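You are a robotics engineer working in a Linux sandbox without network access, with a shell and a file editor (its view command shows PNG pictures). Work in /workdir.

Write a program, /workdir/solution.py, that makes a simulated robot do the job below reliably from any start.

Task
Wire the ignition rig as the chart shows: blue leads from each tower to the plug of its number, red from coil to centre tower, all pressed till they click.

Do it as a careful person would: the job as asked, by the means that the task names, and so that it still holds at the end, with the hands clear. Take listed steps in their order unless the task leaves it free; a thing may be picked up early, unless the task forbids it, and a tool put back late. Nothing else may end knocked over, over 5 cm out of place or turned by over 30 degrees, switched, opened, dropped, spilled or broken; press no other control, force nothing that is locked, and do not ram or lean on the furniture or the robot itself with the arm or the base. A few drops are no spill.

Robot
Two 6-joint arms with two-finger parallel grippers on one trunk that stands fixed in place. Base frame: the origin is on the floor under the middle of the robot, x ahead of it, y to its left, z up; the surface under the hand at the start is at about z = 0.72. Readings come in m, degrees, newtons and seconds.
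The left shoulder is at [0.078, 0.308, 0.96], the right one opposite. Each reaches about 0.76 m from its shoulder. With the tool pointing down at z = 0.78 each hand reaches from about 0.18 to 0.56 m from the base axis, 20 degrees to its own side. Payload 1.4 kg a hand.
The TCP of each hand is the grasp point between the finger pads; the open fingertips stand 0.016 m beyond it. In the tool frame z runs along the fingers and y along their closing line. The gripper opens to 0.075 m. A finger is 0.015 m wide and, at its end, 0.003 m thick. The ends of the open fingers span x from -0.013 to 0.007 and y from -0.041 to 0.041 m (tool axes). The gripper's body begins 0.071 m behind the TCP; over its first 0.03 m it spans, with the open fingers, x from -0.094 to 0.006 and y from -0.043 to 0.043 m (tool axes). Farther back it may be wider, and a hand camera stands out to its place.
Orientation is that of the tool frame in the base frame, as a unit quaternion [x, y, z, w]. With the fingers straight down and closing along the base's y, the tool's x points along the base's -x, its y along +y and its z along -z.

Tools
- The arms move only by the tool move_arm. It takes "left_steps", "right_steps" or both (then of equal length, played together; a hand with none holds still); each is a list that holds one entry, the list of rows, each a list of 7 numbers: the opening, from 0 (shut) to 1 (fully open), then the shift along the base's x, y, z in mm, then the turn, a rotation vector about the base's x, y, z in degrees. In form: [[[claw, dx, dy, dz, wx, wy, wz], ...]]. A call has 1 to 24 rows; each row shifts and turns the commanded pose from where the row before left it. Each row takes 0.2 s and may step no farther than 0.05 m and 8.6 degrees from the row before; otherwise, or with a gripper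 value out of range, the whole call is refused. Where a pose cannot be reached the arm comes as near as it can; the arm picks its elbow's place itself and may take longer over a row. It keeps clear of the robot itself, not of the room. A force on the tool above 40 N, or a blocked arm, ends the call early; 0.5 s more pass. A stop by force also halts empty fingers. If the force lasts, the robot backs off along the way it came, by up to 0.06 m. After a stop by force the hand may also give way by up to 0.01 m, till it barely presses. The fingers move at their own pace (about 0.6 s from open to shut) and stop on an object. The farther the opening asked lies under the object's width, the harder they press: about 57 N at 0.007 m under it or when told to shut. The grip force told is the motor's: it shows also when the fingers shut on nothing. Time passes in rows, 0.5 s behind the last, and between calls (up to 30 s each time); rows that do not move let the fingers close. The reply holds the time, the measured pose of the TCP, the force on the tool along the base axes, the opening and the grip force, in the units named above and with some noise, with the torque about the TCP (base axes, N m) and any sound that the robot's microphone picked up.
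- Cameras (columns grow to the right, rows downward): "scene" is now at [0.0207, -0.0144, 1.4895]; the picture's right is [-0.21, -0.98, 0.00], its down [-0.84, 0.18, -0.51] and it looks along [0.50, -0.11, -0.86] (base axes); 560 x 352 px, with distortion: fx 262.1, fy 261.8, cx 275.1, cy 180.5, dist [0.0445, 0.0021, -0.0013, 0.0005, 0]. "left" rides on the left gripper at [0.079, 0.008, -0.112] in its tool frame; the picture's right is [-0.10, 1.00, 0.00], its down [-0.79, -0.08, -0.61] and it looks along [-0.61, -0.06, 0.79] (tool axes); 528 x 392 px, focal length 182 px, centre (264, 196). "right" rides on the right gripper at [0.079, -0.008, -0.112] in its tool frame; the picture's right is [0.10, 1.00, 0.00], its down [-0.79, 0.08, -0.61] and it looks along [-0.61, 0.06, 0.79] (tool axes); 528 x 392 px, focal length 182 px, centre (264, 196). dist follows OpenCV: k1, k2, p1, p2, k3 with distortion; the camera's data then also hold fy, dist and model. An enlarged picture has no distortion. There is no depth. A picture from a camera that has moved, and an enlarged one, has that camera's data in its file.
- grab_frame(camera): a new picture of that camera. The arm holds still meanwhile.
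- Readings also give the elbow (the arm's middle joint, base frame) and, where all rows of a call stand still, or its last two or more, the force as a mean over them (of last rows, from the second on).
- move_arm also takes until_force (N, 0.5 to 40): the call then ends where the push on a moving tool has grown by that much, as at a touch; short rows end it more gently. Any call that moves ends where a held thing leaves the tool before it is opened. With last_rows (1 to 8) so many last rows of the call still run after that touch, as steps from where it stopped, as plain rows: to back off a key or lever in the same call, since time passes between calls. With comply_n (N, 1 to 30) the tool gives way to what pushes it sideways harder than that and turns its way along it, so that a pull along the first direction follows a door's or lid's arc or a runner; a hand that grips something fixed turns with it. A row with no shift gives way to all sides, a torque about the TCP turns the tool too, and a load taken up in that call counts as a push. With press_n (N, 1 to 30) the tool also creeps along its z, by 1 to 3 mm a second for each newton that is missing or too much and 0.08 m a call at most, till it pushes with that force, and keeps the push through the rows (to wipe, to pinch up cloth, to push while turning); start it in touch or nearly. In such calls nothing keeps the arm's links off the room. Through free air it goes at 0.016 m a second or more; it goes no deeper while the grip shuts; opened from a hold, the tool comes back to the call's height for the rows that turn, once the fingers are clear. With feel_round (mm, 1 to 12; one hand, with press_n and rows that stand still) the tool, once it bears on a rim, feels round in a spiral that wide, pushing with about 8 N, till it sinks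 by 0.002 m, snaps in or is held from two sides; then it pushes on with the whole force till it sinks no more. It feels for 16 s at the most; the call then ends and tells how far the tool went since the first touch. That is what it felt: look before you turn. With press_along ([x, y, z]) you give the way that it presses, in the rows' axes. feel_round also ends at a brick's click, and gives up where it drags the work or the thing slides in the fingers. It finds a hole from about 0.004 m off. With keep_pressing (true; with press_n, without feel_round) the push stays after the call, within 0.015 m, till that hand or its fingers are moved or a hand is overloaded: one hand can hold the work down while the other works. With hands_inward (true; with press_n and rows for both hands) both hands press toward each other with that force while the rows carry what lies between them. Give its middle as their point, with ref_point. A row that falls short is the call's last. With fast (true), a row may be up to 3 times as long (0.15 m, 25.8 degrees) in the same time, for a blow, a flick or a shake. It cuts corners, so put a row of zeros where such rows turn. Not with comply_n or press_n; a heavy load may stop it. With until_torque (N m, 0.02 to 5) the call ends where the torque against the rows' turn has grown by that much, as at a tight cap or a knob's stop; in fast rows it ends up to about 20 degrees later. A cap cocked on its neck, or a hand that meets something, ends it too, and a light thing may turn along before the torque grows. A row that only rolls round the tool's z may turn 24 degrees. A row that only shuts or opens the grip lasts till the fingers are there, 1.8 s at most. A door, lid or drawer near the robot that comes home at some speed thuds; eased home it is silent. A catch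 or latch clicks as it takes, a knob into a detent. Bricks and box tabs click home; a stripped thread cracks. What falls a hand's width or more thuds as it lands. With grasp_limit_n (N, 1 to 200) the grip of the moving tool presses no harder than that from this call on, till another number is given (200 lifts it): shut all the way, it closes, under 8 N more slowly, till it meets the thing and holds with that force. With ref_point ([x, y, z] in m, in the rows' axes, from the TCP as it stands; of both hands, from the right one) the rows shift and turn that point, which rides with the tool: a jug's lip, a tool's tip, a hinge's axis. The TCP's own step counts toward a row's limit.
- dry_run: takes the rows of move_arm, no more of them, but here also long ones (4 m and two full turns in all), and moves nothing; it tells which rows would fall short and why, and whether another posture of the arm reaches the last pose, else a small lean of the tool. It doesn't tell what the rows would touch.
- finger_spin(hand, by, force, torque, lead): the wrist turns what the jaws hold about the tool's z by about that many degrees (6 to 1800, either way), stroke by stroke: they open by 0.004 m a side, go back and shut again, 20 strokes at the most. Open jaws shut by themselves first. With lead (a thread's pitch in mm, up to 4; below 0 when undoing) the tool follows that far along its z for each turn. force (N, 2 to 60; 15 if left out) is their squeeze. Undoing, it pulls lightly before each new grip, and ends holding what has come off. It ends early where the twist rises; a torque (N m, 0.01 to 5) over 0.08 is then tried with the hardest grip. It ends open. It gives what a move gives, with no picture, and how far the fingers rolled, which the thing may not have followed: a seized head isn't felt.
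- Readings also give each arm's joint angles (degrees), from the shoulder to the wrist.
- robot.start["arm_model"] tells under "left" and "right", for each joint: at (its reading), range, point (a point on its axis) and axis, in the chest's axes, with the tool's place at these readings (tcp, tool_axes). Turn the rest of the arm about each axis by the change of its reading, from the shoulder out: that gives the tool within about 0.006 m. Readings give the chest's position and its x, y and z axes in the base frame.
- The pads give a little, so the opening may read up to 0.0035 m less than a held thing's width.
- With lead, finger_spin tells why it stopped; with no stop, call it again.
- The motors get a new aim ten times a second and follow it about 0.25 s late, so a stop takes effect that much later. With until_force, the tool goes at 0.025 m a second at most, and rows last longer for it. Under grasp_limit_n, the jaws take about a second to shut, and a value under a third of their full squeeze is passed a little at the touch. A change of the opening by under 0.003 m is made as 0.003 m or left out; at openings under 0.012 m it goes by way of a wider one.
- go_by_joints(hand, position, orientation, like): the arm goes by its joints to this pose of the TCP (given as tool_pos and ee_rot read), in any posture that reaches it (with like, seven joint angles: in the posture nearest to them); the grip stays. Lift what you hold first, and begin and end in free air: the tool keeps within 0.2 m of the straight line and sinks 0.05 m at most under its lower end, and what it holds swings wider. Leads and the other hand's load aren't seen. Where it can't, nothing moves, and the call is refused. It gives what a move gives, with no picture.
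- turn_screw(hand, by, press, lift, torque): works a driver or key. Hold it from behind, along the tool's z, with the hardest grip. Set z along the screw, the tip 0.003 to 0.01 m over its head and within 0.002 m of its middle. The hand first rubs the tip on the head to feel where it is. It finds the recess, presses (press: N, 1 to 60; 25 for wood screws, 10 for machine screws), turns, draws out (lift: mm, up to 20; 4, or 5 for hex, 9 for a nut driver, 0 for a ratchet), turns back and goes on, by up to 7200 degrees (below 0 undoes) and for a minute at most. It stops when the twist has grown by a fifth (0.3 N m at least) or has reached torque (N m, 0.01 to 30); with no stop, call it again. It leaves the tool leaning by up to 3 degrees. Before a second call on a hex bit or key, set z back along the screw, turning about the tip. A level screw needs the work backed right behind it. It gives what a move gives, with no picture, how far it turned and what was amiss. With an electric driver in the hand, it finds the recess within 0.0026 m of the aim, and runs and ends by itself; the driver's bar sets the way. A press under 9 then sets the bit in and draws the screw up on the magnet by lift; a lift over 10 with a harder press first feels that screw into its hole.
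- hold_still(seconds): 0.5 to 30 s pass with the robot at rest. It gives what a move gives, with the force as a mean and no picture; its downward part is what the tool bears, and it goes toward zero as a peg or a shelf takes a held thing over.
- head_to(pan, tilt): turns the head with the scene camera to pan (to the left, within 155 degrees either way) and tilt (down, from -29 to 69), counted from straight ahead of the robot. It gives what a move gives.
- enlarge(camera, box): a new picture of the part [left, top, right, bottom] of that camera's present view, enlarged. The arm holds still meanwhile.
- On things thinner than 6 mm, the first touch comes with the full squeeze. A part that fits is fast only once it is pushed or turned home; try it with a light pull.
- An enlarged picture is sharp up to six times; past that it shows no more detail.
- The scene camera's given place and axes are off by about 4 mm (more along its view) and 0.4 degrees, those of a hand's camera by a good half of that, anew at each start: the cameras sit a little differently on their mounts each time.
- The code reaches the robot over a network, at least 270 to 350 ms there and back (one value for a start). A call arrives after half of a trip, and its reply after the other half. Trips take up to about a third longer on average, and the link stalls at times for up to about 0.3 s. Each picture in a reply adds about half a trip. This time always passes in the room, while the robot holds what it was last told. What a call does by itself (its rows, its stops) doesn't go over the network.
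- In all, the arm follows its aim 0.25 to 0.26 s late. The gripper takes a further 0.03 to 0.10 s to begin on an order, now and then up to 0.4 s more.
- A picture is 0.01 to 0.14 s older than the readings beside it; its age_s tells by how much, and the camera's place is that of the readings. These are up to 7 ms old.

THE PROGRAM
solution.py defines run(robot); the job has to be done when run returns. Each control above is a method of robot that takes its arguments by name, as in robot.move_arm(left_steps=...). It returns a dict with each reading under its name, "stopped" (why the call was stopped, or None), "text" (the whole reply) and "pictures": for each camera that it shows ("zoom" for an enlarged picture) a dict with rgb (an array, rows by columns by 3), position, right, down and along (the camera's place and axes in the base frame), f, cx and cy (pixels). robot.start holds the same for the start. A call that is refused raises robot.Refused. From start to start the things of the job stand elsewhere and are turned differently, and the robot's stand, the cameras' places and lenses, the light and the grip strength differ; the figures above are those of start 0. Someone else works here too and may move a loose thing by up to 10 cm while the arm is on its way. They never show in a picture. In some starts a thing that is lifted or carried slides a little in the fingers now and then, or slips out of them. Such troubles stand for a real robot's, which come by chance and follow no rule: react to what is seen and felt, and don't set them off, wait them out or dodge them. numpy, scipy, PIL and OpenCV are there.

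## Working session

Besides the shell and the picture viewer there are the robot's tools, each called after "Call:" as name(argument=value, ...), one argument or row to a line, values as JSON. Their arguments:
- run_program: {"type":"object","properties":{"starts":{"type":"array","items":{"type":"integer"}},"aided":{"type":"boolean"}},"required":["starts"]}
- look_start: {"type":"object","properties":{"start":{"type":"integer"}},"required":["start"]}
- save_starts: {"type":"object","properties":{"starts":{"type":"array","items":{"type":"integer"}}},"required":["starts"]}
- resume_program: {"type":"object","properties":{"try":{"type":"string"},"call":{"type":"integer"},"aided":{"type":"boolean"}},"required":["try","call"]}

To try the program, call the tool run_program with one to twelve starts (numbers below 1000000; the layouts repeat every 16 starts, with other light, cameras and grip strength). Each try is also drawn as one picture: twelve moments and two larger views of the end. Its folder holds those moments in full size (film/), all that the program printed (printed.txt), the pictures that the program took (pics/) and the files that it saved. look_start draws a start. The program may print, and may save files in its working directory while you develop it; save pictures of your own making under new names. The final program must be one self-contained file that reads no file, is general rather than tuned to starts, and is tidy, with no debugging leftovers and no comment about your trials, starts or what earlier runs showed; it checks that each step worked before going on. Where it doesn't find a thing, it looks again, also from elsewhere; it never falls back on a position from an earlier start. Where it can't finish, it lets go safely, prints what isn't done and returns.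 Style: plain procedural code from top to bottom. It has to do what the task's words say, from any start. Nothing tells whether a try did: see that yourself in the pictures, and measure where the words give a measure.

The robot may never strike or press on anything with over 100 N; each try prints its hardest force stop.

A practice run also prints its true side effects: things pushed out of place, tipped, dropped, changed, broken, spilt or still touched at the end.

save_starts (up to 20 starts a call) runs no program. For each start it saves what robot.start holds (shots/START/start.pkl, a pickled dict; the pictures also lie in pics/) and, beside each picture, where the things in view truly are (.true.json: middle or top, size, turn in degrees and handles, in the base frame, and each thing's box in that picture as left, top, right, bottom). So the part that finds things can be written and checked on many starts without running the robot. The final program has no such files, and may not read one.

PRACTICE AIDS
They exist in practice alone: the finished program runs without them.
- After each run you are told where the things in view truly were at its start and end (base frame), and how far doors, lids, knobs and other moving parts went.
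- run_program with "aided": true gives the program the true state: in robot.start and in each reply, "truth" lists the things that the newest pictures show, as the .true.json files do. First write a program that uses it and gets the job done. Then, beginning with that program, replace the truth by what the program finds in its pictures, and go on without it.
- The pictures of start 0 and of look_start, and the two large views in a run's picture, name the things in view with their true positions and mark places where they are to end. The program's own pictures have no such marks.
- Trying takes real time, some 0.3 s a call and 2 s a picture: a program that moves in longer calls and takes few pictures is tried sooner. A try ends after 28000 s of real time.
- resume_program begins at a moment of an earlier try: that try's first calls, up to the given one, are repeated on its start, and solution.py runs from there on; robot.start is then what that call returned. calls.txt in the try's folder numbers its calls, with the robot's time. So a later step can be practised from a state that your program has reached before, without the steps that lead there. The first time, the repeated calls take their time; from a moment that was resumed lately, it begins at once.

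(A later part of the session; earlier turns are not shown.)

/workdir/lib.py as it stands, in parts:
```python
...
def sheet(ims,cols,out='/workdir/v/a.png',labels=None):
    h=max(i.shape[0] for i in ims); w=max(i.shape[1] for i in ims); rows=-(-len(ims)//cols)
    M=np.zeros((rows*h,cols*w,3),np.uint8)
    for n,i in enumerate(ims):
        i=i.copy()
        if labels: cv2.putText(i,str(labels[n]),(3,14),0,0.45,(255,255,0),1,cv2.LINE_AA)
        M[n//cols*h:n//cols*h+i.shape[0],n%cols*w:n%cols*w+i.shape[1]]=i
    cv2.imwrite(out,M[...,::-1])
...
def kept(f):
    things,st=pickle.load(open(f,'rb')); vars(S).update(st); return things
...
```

Call:
run_program(
  starts=[0,1,2,3,4,5,6,7],
)

```text
start 0: the program ran to its end; ended at 191 s after 79 calls; force stops 0; side effects: blue lead is still touched; picture: runs/018_start0/film.png
truly, at the start (base frame, m): blue ignition lead middle [0.459, 0.083, 0.751]; black boot middle [0.393, 0.079, 0.731], turned -73.0 degrees; black boot middle [0.549, 0.088, 0.727], turned -96.0 degrees; blue ignition lead middle [0.484, 0.154, 0.73]; black boot middle [0.384, 0.166, 0.728], turned 104.0 degrees; black boot middle [0.573, 0.143, 0.728], turned 17.0 degrees; blue ignition lead middle [0.533, 0.12, 0.747]; black boot middle [0.404, 0.13, 0.738], turned -51.0 degrees; black boot middle [0.674, 0.146, 0.73], turned 87.0 degrees; blue ignition lead middle [0.564, -0.359, 0.736]; black boot middle [0.403, -0.362, 0.728], turned -56.0 degrees; black boot middle [0.687, -0.31, 0.728], turned 87.0 degrees; blue ignition lead middle [0.527, -0.369, 0.736]; black boot middle [0.468, -0.448, 0.729], turned -61.0 degrees; black boot middle [0.587, -0.297, 0.729], turned 138.0 degrees; blue ignition lead middle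 [0.534, -0.38, 0.732]
truly, at the end (base frame, m): blue ignition lead middle [0.458, 0.09, 0.741]; black boot middle [0.392, 0.082, 0.727], turned 126.0 degrees; black boot middle [0.549, 0.089, 0.727], turned -100.0 degrees; blue ignition lead middle [0.406, -0.014, 1.254]; black boot middle [0.464, 0.061, 1.256], turned -12.0 degrees; black boot middle [0.354, -0.066, 1.229], turned -62.0 degrees; blue ignition lead middle [0.532, 0.125, 0.748]; black boot middle [0.404, 0.142, 0.735], turned -54.0 degrees; black boot middle [0.675, 0.135, 0.73], turned 94.0 degrees; blue ignition lead middle [0.564, -0.359, 0.736]; black boot middle [0.403, -0.362, 0.728], turned -56.0 degrees; black boot middle [0.687, -0.31, 0.728], turned 87.0 degrees; blue ignition lead middle [0.527, -0.369, 0.736]; black boot middle [0.468, -0.448, 0.729], turned -61.0 degrees; black boot middle [0.587, -0.297, 0.729], turned 138.0 degrees; blue ignition lead middle [0.534, -0.38, 0.732]
[9 10s cpu0] True [ 0.4249 -0.1361 -0.0004 -0.0039]
[10 10s cpu0] [0.284 0.002 0.073 0.23 ]
[29 73s cpu1] True
[47 128s cpu1] True
[48 133s cpu1] checkpoint 
[68 166s cpu3] pick 0.25 ('left', 'blue')
[70 173s cpu4] hoist True 0.0043 [0.4328 0.1444 1.0756]
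[72 178s cpu4] present True 0.004 [0.4125 0.0269 1.289 ] [ 43.  -2.  70.  37.  90. -66.]
[79 190s cpu4] checkpoint

start 1: the program ran to its end; ended at 184 s after 78 calls; force stops 0; side effects: blue lead is still touched; picture: runs/018_start1/film.png
truly, at the start (base frame, m): blue ignition lead middle [0.426, 0.066, 0.738]; black boot middle [0.273, 0.055, 0.746], turned -90.0 degrees; black boot middle [0.579, 0.055, 0.746], turned 90.0 degrees; blue ignition lead middle [0.515, 0.145, 0.74]; black boot middle [0.364, 0.112, 0.728], turned -160.0 degrees; black boot middle [0.633, 0.112, 0.728], turned 65.0 degrees; blue ignition lead middle [0.483, 0.061, 0.731]; black boot middle [0.387, 0.044, 0.729], turned -121.0 degrees; black boot middle [0.53, 0.014, 0.73], turned 45.0 degrees; blue ignition lead middle [0.496, -0.284, 0.725]; black boot middle [0.353, -0.352, 0.728], turned 9.0 degrees; black boot middle [0.601, -0.253, 0.728], turned -84.0 degrees; blue ignition lead middle [0.427, -0.456, 0.734]; black boot middle [0.309, -0.43, 0.728], turned -61.0 degrees; blue ignition lead middle [0.395, -0.35, 0.729]; black boot middle [0.253, -0.434, 0.728], turned -49.0 degrees
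truly, at the end (base frame, m): blue ignition lead middle [0.426, 0.066, 0.738]; black boot middle [0.273, 0.055, 0.746], turned -90.0 degrees; black boot middle [0.579, 0.055, 0.746], turned 90.0 degrees; blue ignition lead middle [0.515, 0.145, 0.74]; black boot middle [0.364, 0.112, 0.728], turned -160.0 degrees; black boot middle [0.633, 0.112, 0.728], turned 65.0 degrees; blue ignition lead middle [0.483, 0.061, 0.731]; black boot middle [0.387, 0.044, 0.729], turned -121.0 degrees; black boot middle [0.53, 0.014, 0.73], turned 45.0 degrees; blue ignition lead middle [0.496, -0.284, 0.725]; black boot middle [0.353, -0.352, 0.728], turned 10.0 degrees; black boot middle [0.601, -0.253, 0.728], turned -89.0 degrees; blue ignition lead middle [0.398, 0.096, 1.245]; black boot middle [0.444, 0.042, 1.172], turned -141.0 degrees; black boot middle [0.356, 0.151, 1.185], turned -153.0 degrees; blue ignition lead middle [0.395, -0.35, 0.729]
[9 10s cpu0] True [ 0.3734 -0.1305 -0.001   0.0048]
[10 10s cpu0] [ 0.277 -0.048  0.009  0.228]
[29 68s cpu1] True
[47 123s cpu1] True
[48 129s cpu1] checkpoint 
[67 159s cpu3] pick -0.25 ('right', 'blue')
[68 164s cpu3] hoist True 0.0046 [ 0.394  -0.4991  1.0816]
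[71 172s cpu3] present True 0.0046 [0.4166 0.0339 1.2763] [ 49.   9.  58.  41.  94. -66.]
[78 183s cpu3] checkpoint

start 2: the program ran to its end; ended at 195 s after 79 calls; force stops 0; side effects: blue lead is still touched; picture: runs/018_start2/film.png
truly, at the start (base frame, m): blue ignition lead middle [0.44, 0.124, 0.744]; black boot middle [0.4, 0.114, 0.728], turned -177.0 degrees; black boot middle [0.554, 0.135, 0.728], turned -127.0 degrees; blue ignition lead middle [0.586, 0.158, 0.744]; black boot middle [0.423, 0.156, 0.74], turned -79.0 degrees; black boot middle [0.714, 0.188, 0.729], turned 78.0 degrees; blue ignition lead middle [0.505, 0.244, 0.726]; black boot middle [0.399, 0.197, 0.728], turned 132.0 degrees; black boot middle [0.65, 0.249, 0.728], turned -87.0 degrees; blue ignition lead middle [0.497, -0.323, 0.74]; black boot middle [0.402, -0.3, 0.728], turned 23.0 degrees; blue ignition lead middle [0.399, -0.328, 0.74]; black boot middle [0.342, -0.38, 0.728], turned 135.0 degrees; black boot middle [0.536, -0.32, 0.728], turned 149.0 degrees; blue ignition lead middle [0.391, -0.339, 0.727]; black boot middle [0.273, -0.384, 0.738], turned 112.0 degrees
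truly, at the end (base frame, m): blue ignition lead middle [0.438, 0.125, 0.741]; black boot middle [0.399, 0.114, 0.727], turned -178.0 degrees; black boot middle [0.554, 0.135, 0.728], turned -130.0 degrees; blue ignition lead middle [0.418, 0.004, 1.243]; black boot middle [0.45, 0.11, 1.149], turned 98.0 degrees; black boot middle [0.386, -0.09, 1.216], turned -25.0 degrees; blue ignition lead middle [0.505, 0.244, 0.726]; black boot middle [0.399, 0.197, 0.728], turned 132.0 degrees; black boot middle [0.65, 0.249, 0.728], turned -87.0 degrees; blue ignition lead middle [0.497, -0.323, 0.74]; black boot middle [0.402, -0.3, 0.728], turned 23.0 degrees; black boot middle [0.553, -0.288, 0.727], turned -62.0 degrees; blue ignition lead middle [0.399, -0.328, 0.74]; black boot middle [0.342, -0.38, 0.728], turned 135.0 degrees; black boot middle [0.536, -0.32, 0.728], turned 149.0 degrees; blue ignition lead middle [0.391, -0.339, 0.727]
[9 10s cpu0] True [ 0.4247 -0.0842 -0.0002 -0.0031]
[10 10s cpu0] [ 0.257  0.018 -0.027  0.23 ]
[27 68s cpu1] True
[47 135s cpu1] True
[49 142s cpu1] checkpoint 
[69 172s cpu3] pick 0.25 ('left', 'blue')
[70 177s cpu3] hoist True 0.0045 [0.5718 0.1608 1.0783]
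[72 182s cpu3] present True 0.0045 [0.4075 0.0286 1.2789] [ 44.  -3.  72.  38.  93. -67.]
[79 194s cpu3] checkpoint

start 3: the program ran to its end; ended at 206 s after 80 calls; force stops 0; side effects: blue lead is still touched; picture: runs/018_start3/film.png
truly, at the start (base frame, m): blue ignition lead middle [0.494, 0.113, 0.735]; black boot middle [0.358, 0.077, 0.728], turned -146.0 degrees; black boot middle [0.63, 0.076, 0.74], turned 24.0 degrees; blue ignition lead middle [0.407, 0.159, 0.735]; black boot middle [0.32, 0.146, 0.728], turned 58.0 degrees; black boot middle [0.507, 0.142, 0.728], turned 76.0 degrees; blue ignition lead middle [0.624, 0.065, 0.733]; black boot middle [0.586, -0.01, 0.727], turned 163.0 degrees; black boot middle [0.687, 0.193, 0.728], turned -89.0 degrees; blue ignition lead middle [0.452, -0.287, 0.727]; black boot middle [0.374, -0.286, 0.74], turned 90.0 degrees; black boot middle [0.546, -0.244, 0.729], turned -26.0 degrees; blue ignition lead middle [0.375, -0.345, 0.742]; black boot middle [0.312, -0.446, 0.729], turned 169.0 degrees; black boot middle [0.5, -0.321, 0.728], turned 164.0 degrees; blue ignition lead middle [0.302, -0.437, 0.733]
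truly, at the end (base frame, m): blue ignition lead middle [0.387, -0.02, 1.253]; black boot middle [0.447, 0.06, 1.201], turned 139.0 degrees; black boot middle [0.337, -0.089, 1.174], turned -120.0 degrees; blue ignition lead middle [0.407, 0.159, 0.735]; black boot middle [0.32, 0.146, 0.728], turned 58.0 degrees; black boot middle [0.507, 0.142, 0.728], turned 76.0 degrees; blue ignition lead middle [0.625, 0.065, 0.733]; black boot middle [0.586, -0.01, 0.728], turned 164.0 degrees; black boot middle [0.687, 0.193, 0.728], turned -89.0 degrees; blue ignition lead middle [0.452, -0.287, 0.727]; black boot middle [0.374, -0.286, 0.74], turned 90.0 degrees; black boot middle [0.546, -0.244, 0.729], turned -26.0 degrees; blue ignition lead middle [0.375, -0.345, 0.742]; black boot middle [0.312, -0.446, 0.729], turned 169.0 degrees; black boot middle [0.5, -0.321, 0.728], turned 164.0 degrees; blue ignition lead middle [0.302, -0.437, 0.733]
[9 11s cpu0] True [ 0.3728 -0.1333  0.0001 -0.0002]
[10 11s cpu0] [ 0.274 -0.028  0.017  0.228]
[32 84s cpu1] True
[49 137s cpu1] True
[51 144s cpu1] checkpoint 
[69 179s cpu4] pick 0.25 ('left', 'blue')
[71 186s cpu4] hoist True 0.0046 [0.4517 0.1152 1.0839]
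[73 192s cpu4] present True 0.0046 [0.4076 0.0281 1.2758] [ 44.  -3.  73.  37.  92. -66.]
[80 205s cpu4] checkpoint

start 4: the program ran to its end; ended at 181 s after 79 calls; force stops 0; side effects: blue lead is still touched; picture: runs/018_start4/film.png
truly, at the start (base frame, m): blue ignition lead middle [0.286, 0.362, 0.736]; black boot middle [0.238, 0.328, 0.728], turned 99.0 degrees; black boot middle [0.324, 0.452, 0.728], turned -143.0 degrees; blue ignition lead middle [0.456, 0.395, 0.752]; black boot middle [0.347, 0.394, 0.728], turned 42.0 degrees; black boot middle [0.442, 0.382, 0.732], turned 32.0 degrees; blue ignition lead middle [0.256, 0.479, 0.727]; black boot middle [0.19, 0.334, 0.73], turned -44.0 degrees; black boot middle [0.316, 0.621, 0.735], turned -23.0 degrees; blue ignition lead middle [0.613, 0.167, 0.725]; black boot middle [0.53, 0.028, 0.729], turned 121.0 degrees; black boot middle [0.65, 0.277, 0.728], turned -23.0 degrees; blue ignition lead middle [0.581, 0.093, 0.726]; black boot middle [0.551, -0.015, 0.728], turned -169.0 degrees; black boot middle [0.617, 0.225, 0.729], turned -120.0 degrees; blue ignition lead middle [0.675, 0.017, 0.718]
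truly, at the end (base frame, m): blue ignition lead middle [0.286, 0.362, 0.736]; black boot middle [0.238, 0.328, 0.728], turned 99.0 degrees; black boot middle [0.324, 0.452, 0.728], turned -143.0 degrees; blue ignition lead middle [0.456, 0.395, 0.752]; black boot middle [0.347, 0.394, 0.728], turned 42.0 degrees; black boot middle [0.442, 0.382, 0.732], turned 32.0 degrees; blue ignition lead middle [0.256, 0.479, 0.727]; black boot middle [0.19, 0.334, 0.73], turned -44.0 degrees; black boot middle [0.316, 0.621, 0.735], turned -23.0 degrees; blue ignition lead middle [0.613, 0.167, 0.725]; black boot middle [0.53, 0.028, 0.729], turned 121.0 degrees; black boot middle [0.65, 0.277, 0.728], turned -23.0 degrees; blue ignition lead middle [0.581, 0.093, 0.726]; black boot middle [0.551, -0.015, 0.728], turned -169.0 degrees; black boot middle [0.617, 0.225, 0.729], turned -120.0 degrees; blue ignition lead middle [0.505, 0.115, 1.222]
[9 10s cpu0] True [0.3898 0.2064 0.0001 0.7887]
[10 10s cpu0] [ 0.264 -0.04   0.099  0.228]
[25 51s cpu1] True
[44 106s cpu1] True
[46 113s cpu1] checkpoint 
[68 154s cpu3] pick -0.25 ('left', 'blue')
[69 160s cpu3] hoist True 0.0044 [0.6913 0.0772 1.0792]
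[72 169s cpu3] present True 0.0044 [0.4739 0.0905 1.2756] [ 24.  -2.  75.  32.  69. -79.]
[79 180s cpu3] checkpoint

start 5: the program ran to its end; ended at 208 s after 82 calls; force stops 0; side effects: blue lead is still touched; picture: runs/018_start5/film.png
truly, at the start (base frame, m): blue ignition lead middle [0.487, 0.116, 0.731]; black boot middle [0.4, 0.11, 0.731], turned -59.0 degrees; black boot middle [0.563, 0.138, 0.727], turned -66.0 degrees; blue ignition lead middle [0.442, 0.215, 0.738]; black boot middle [0.399, 0.155, 0.728], turned 167.0 degrees; black boot middle [0.55, 0.188, 0.728], turned 103.0 degrees; blue ignition lead middle [0.552, 0.24, 0.724]; black boot middle [0.384, 0.237, 0.728], turned -38.0 degrees; black boot middle [0.686, 0.276, 0.727], turned -101.0 degrees; blue ignition lead middle [0.601, -0.274, 0.725]; black boot middle [0.592, -0.146, 0.728], turned -18.0 degrees; black boot middle [0.612, -0.396, 0.728], turned 173.0 degrees; blue ignition lead middle [0.485, -0.301, 0.731]; black boot middle [0.39, -0.261, 0.73], turned 135.0 degrees; black boot middle [0.632, -0.307, 0.746], turned 92.0 degrees; blue ignition lead middle [0.454, -0.296, 0.731]
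truly, at the end (base frame, m): blue ignition lead middle [0.487, 0.116, 0.731]; black boot middle [0.4, 0.11, 0.731], turned -59.0 degrees; black boot middle [0.563, 0.138, 0.727], turned -66.0 degrees; blue ignition lead middle [0.442, 0.215, 0.738]; black boot middle [0.399, 0.155, 0.728], turned 167.0 degrees; black boot middle [0.55, 0.188, 0.728], turned 103.0 degrees; blue ignition lead middle [0.552, 0.24, 0.724]; black boot middle [0.384, 0.237, 0.728], turned -38.0 degrees; black boot middle [0.686, 0.276, 0.727], turned -101.0 degrees; blue ignition lead middle [0.601, -0.274, 0.725]; black boot middle [0.592, -0.146, 0.728], turned -18.0 degrees; black boot middle [0.612, -0.396, 0.728], turned 173.0 degrees; blue ignition lead middle [0.381, 0.043, 1.109]; black boot middle [0.402, 0.021, 1.012], turned -158.0 degrees; black boot middle [0.31, 0.125, 1.186], turned 57.0 degrees; blue ignition lead middle [0.409, 0.03, 1.239]
[9 11s cpu0] True [ 0.4215 -0.0827  0.      0.    ]
[10 11s cpu0] [ 0.242  0.    -0.001  0.228]
[30 79s cpu1] True
[48 138s cpu1] True
[49 142s cpu1] checkpoint 
[71 180s cpu3] pick -0.25 ('right', 'blue')
[72 186s cpu3] hoist True 0.0044 [ 0.4635 -0.2714  1.0822]
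[75 194s cpu3] present True 0.0044 [0.4089 0.0207 1.2778] [ 49.   5.  65.  38.  94. -67.]
[82 207s cpu3] checkpoint

start 6: the program ran to its end; ended at 211 s after 90 calls; force stops 0; side effects: blue lead is still touched; picture: runs/018_start6/film.png
truly, at the start (base frame, m): blue ignition lead middle [0.558, 0.054, 0.73]; black boot middle [0.455, 0.026, 0.728], turned 131.0 degrees; black boot middle [0.602, 0.051, 0.728], turned 89.0 degrees; blue ignition lead middle [0.64, 0.103, 0.739]; black boot middle [0.486, 0.076, 0.732], turned -65.0 degrees; black boot middle [0.758, 0.175, 0.73], turned 123.0 degrees; blue ignition lead middle [0.585, 0.104, 0.735]; black boot middle [0.451, 0.101, 0.728], turned 90.0 degrees; black boot middle [0.728, 0.09, 0.729], turned 14.0 degrees; blue ignition lead middle [0.539, -0.439, 0.742]; black boot middle [0.484, -0.443, 0.727], turned -142.0 degrees; black boot middle [0.604, -0.384, 0.727], turned -38.0 degrees; blue ignition lead middle [0.626, -0.376, 0.739]; black boot middle [0.466, -0.393, 0.728], turned -28.0 degrees; black boot middle [0.734, -0.384, 0.728], turned 56.0 degrees; blue ignition lead middle [0.649, -0.441, 0.732]
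truly, at the end (base frame, m): blue ignition lead middle [0.464, 0.034, 1.225]; black boot middle [0.502, 0.103, 1.153], turned -8.0 degrees; black boot middle [0.439, 0.019, 1.235], turned 2.0 degrees; blue ignition lead middle [0.639, 0.105, 0.736]; black boot middle [0.484, 0.079, 0.728], turned -59.0 degrees; black boot middle [0.758, 0.175, 0.73], turned 122.0 degrees; blue ignition lead middle [0.585, 0.104, 0.735]; black boot middle [0.451, 0.101, 0.728], turned 66.0 degrees; black boot middle [0.728, 0.09, 0.729], turned 11.0 degrees; blue ignition lead middle [0.539, -0.439, 0.742]; black boot middle [0.484, -0.443, 0.727], turned -142.0 degrees; black boot middle [0.604, -0.384, 0.727], turned -38.0 degrees; blue ignition lead middle [0.626, -0.376, 0.739]; black boot middle [0.466, -0.393, 0.728], turned -28.0 degrees; black boot middle [0.734, -0.384, 0.728], turned 56.0 degrees; blue ignition lead middle [0.649, -0.441, 0.732]
[9 10s cpu0] True [ 0.4698 -0.1809  0.0001 -0.    ]
[10 10s cpu0] [ 0.281 -0.006  0.117  0.23 ]
[31 72s cpu1] True
[53 138s cpu1] True
[54 144s cpu2] checkpoint 
[79 185s cpu4] pick 0.25 ('left', 'blue')
[80 191s cpu4] hoist True 0.0048 [0.5847 0.0359 1.0839]
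[83 198s cpu4] present True 0.0048 [0.446  0.0471 1.2744] [ 36.   2.  66.  41.  82. -69.]
[90 210s cpu4] checkpoint

start 7: the program ran to its end; ended at 233 s after 91 calls; force stops 0; side effects: blue lead is still touched; picture: runs/018_start7/film.png
truly, at the start (base frame, m): blue ignition lead middle [0.576, 0.05, 0.737]; black boot middle [0.46, 0.062, 0.728], turned 83.0 degrees; black boot middle [0.615, 0.093, 0.727], turned -31.0 degrees; blue ignition lead middle [0.625, 0.091, 0.736]; black boot middle [0.462, 0.102, 0.728], turned -63.0 degrees; black boot middle [0.736, 0.104, 0.73], turned 161.0 degrees; blue ignition lead middle [0.614, 0.15, 0.744]; black boot middle [0.453, 0.158, 0.74], turned -82.0 degrees; black boot middle [0.724, 0.173, 0.73], turned 100.0 degrees; blue ignition lead middle [0.56, -0.311, 0.725]; black boot middle [0.441, -0.352, 0.728], turned 100.0 degrees; black boot middle [0.702, -0.269, 0.728], turned -129.0 degrees; blue ignition lead middle [0.441, -0.382, 0.748]; black boot middle [0.293, -0.322, 0.72], turned 121.0 degrees; black boot middle [0.549, -0.442, 0.737], turned 114.0 degrees; blue ignition lead middle [0.616, -0.386, 0.736]
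truly, at the end (base frame, m): blue ignition lead middle [0.576, 0.05, 0.737]; black boot middle [0.46, 0.062, 0.728], turned 83.0 degrees; black boot middle [0.615, 0.093, 0.727], turned -31.0 degrees; blue ignition lead middle [0.625, 0.091, 0.736]; black boot middle [0.462, 0.102, 0.728], turned -63.0 degrees; black boot middle [0.736, 0.104, 0.73], turned 161.0 degrees; blue ignition lead middle [0.614, 0.15, 0.744]; black boot middle [0.453, 0.158, 0.74], turned -82.0 degrees; black boot middle [0.724, 0.173, 0.73], turned 100.0 degrees; blue ignition lead middle [0.56, -0.311, 0.725]; black boot middle [0.441, -0.352, 0.728], turned 100.0 degrees; black boot middle [0.702, -0.269, 0.728], turned -129.0 degrees; blue ignition lead middle [0.442, 0.056, 1.245]; black boot middle [0.504, -0.035, 1.15], turned -89.0 degrees; black boot middle [0.397, 0.148, 1.234], turned -113.0 degrees; blue ignition lead middle [0.616, -0.386, 0.736]
[9 10s cpu0] True [ 0.4798 -0.1329 -0.0001 -0.0007]
[10 10s cpu0] [ 0.272 -0.03   0.14   0.234]
[38 96s cpu1] True
[61 170s cpu2] True
[62 176s cpu2] checkpoint 
[80 207s cpu3] pick -0.25 ('right', 'blue')
[81 212s cpu3] hoist True 0.0042 [ 0.4433 -0.3609  1.0816]
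[84 220s cpu3] present True 0.0042 [0.4337 0.0396 1.2737] [ 49.  14.  54.  41.  98. -65.]
[91 231s cpu3] checkpoint
```

```bash
cd /workdir && cat > t14.py <<'E'
from lib import *
ims=[];lab=[]
for s in sys.argv[2:]:
    V,h,c=kept(glob.glob(f'runs/{sys.argv[1]}_start{s}/keep*air.pkl')[0])
    for v in (V+V)[:4]: ims.append(cv2.resize(v.rgb,(480,330))); lab.append(s+v.camera)
sheet(ims,4,labels=lab)
E
python3 t14.py 018 0 1 2 3 && cp v/a.png v/b.png && python3 t14.py 018 4 5 6 7
```

```text
(no output)
```

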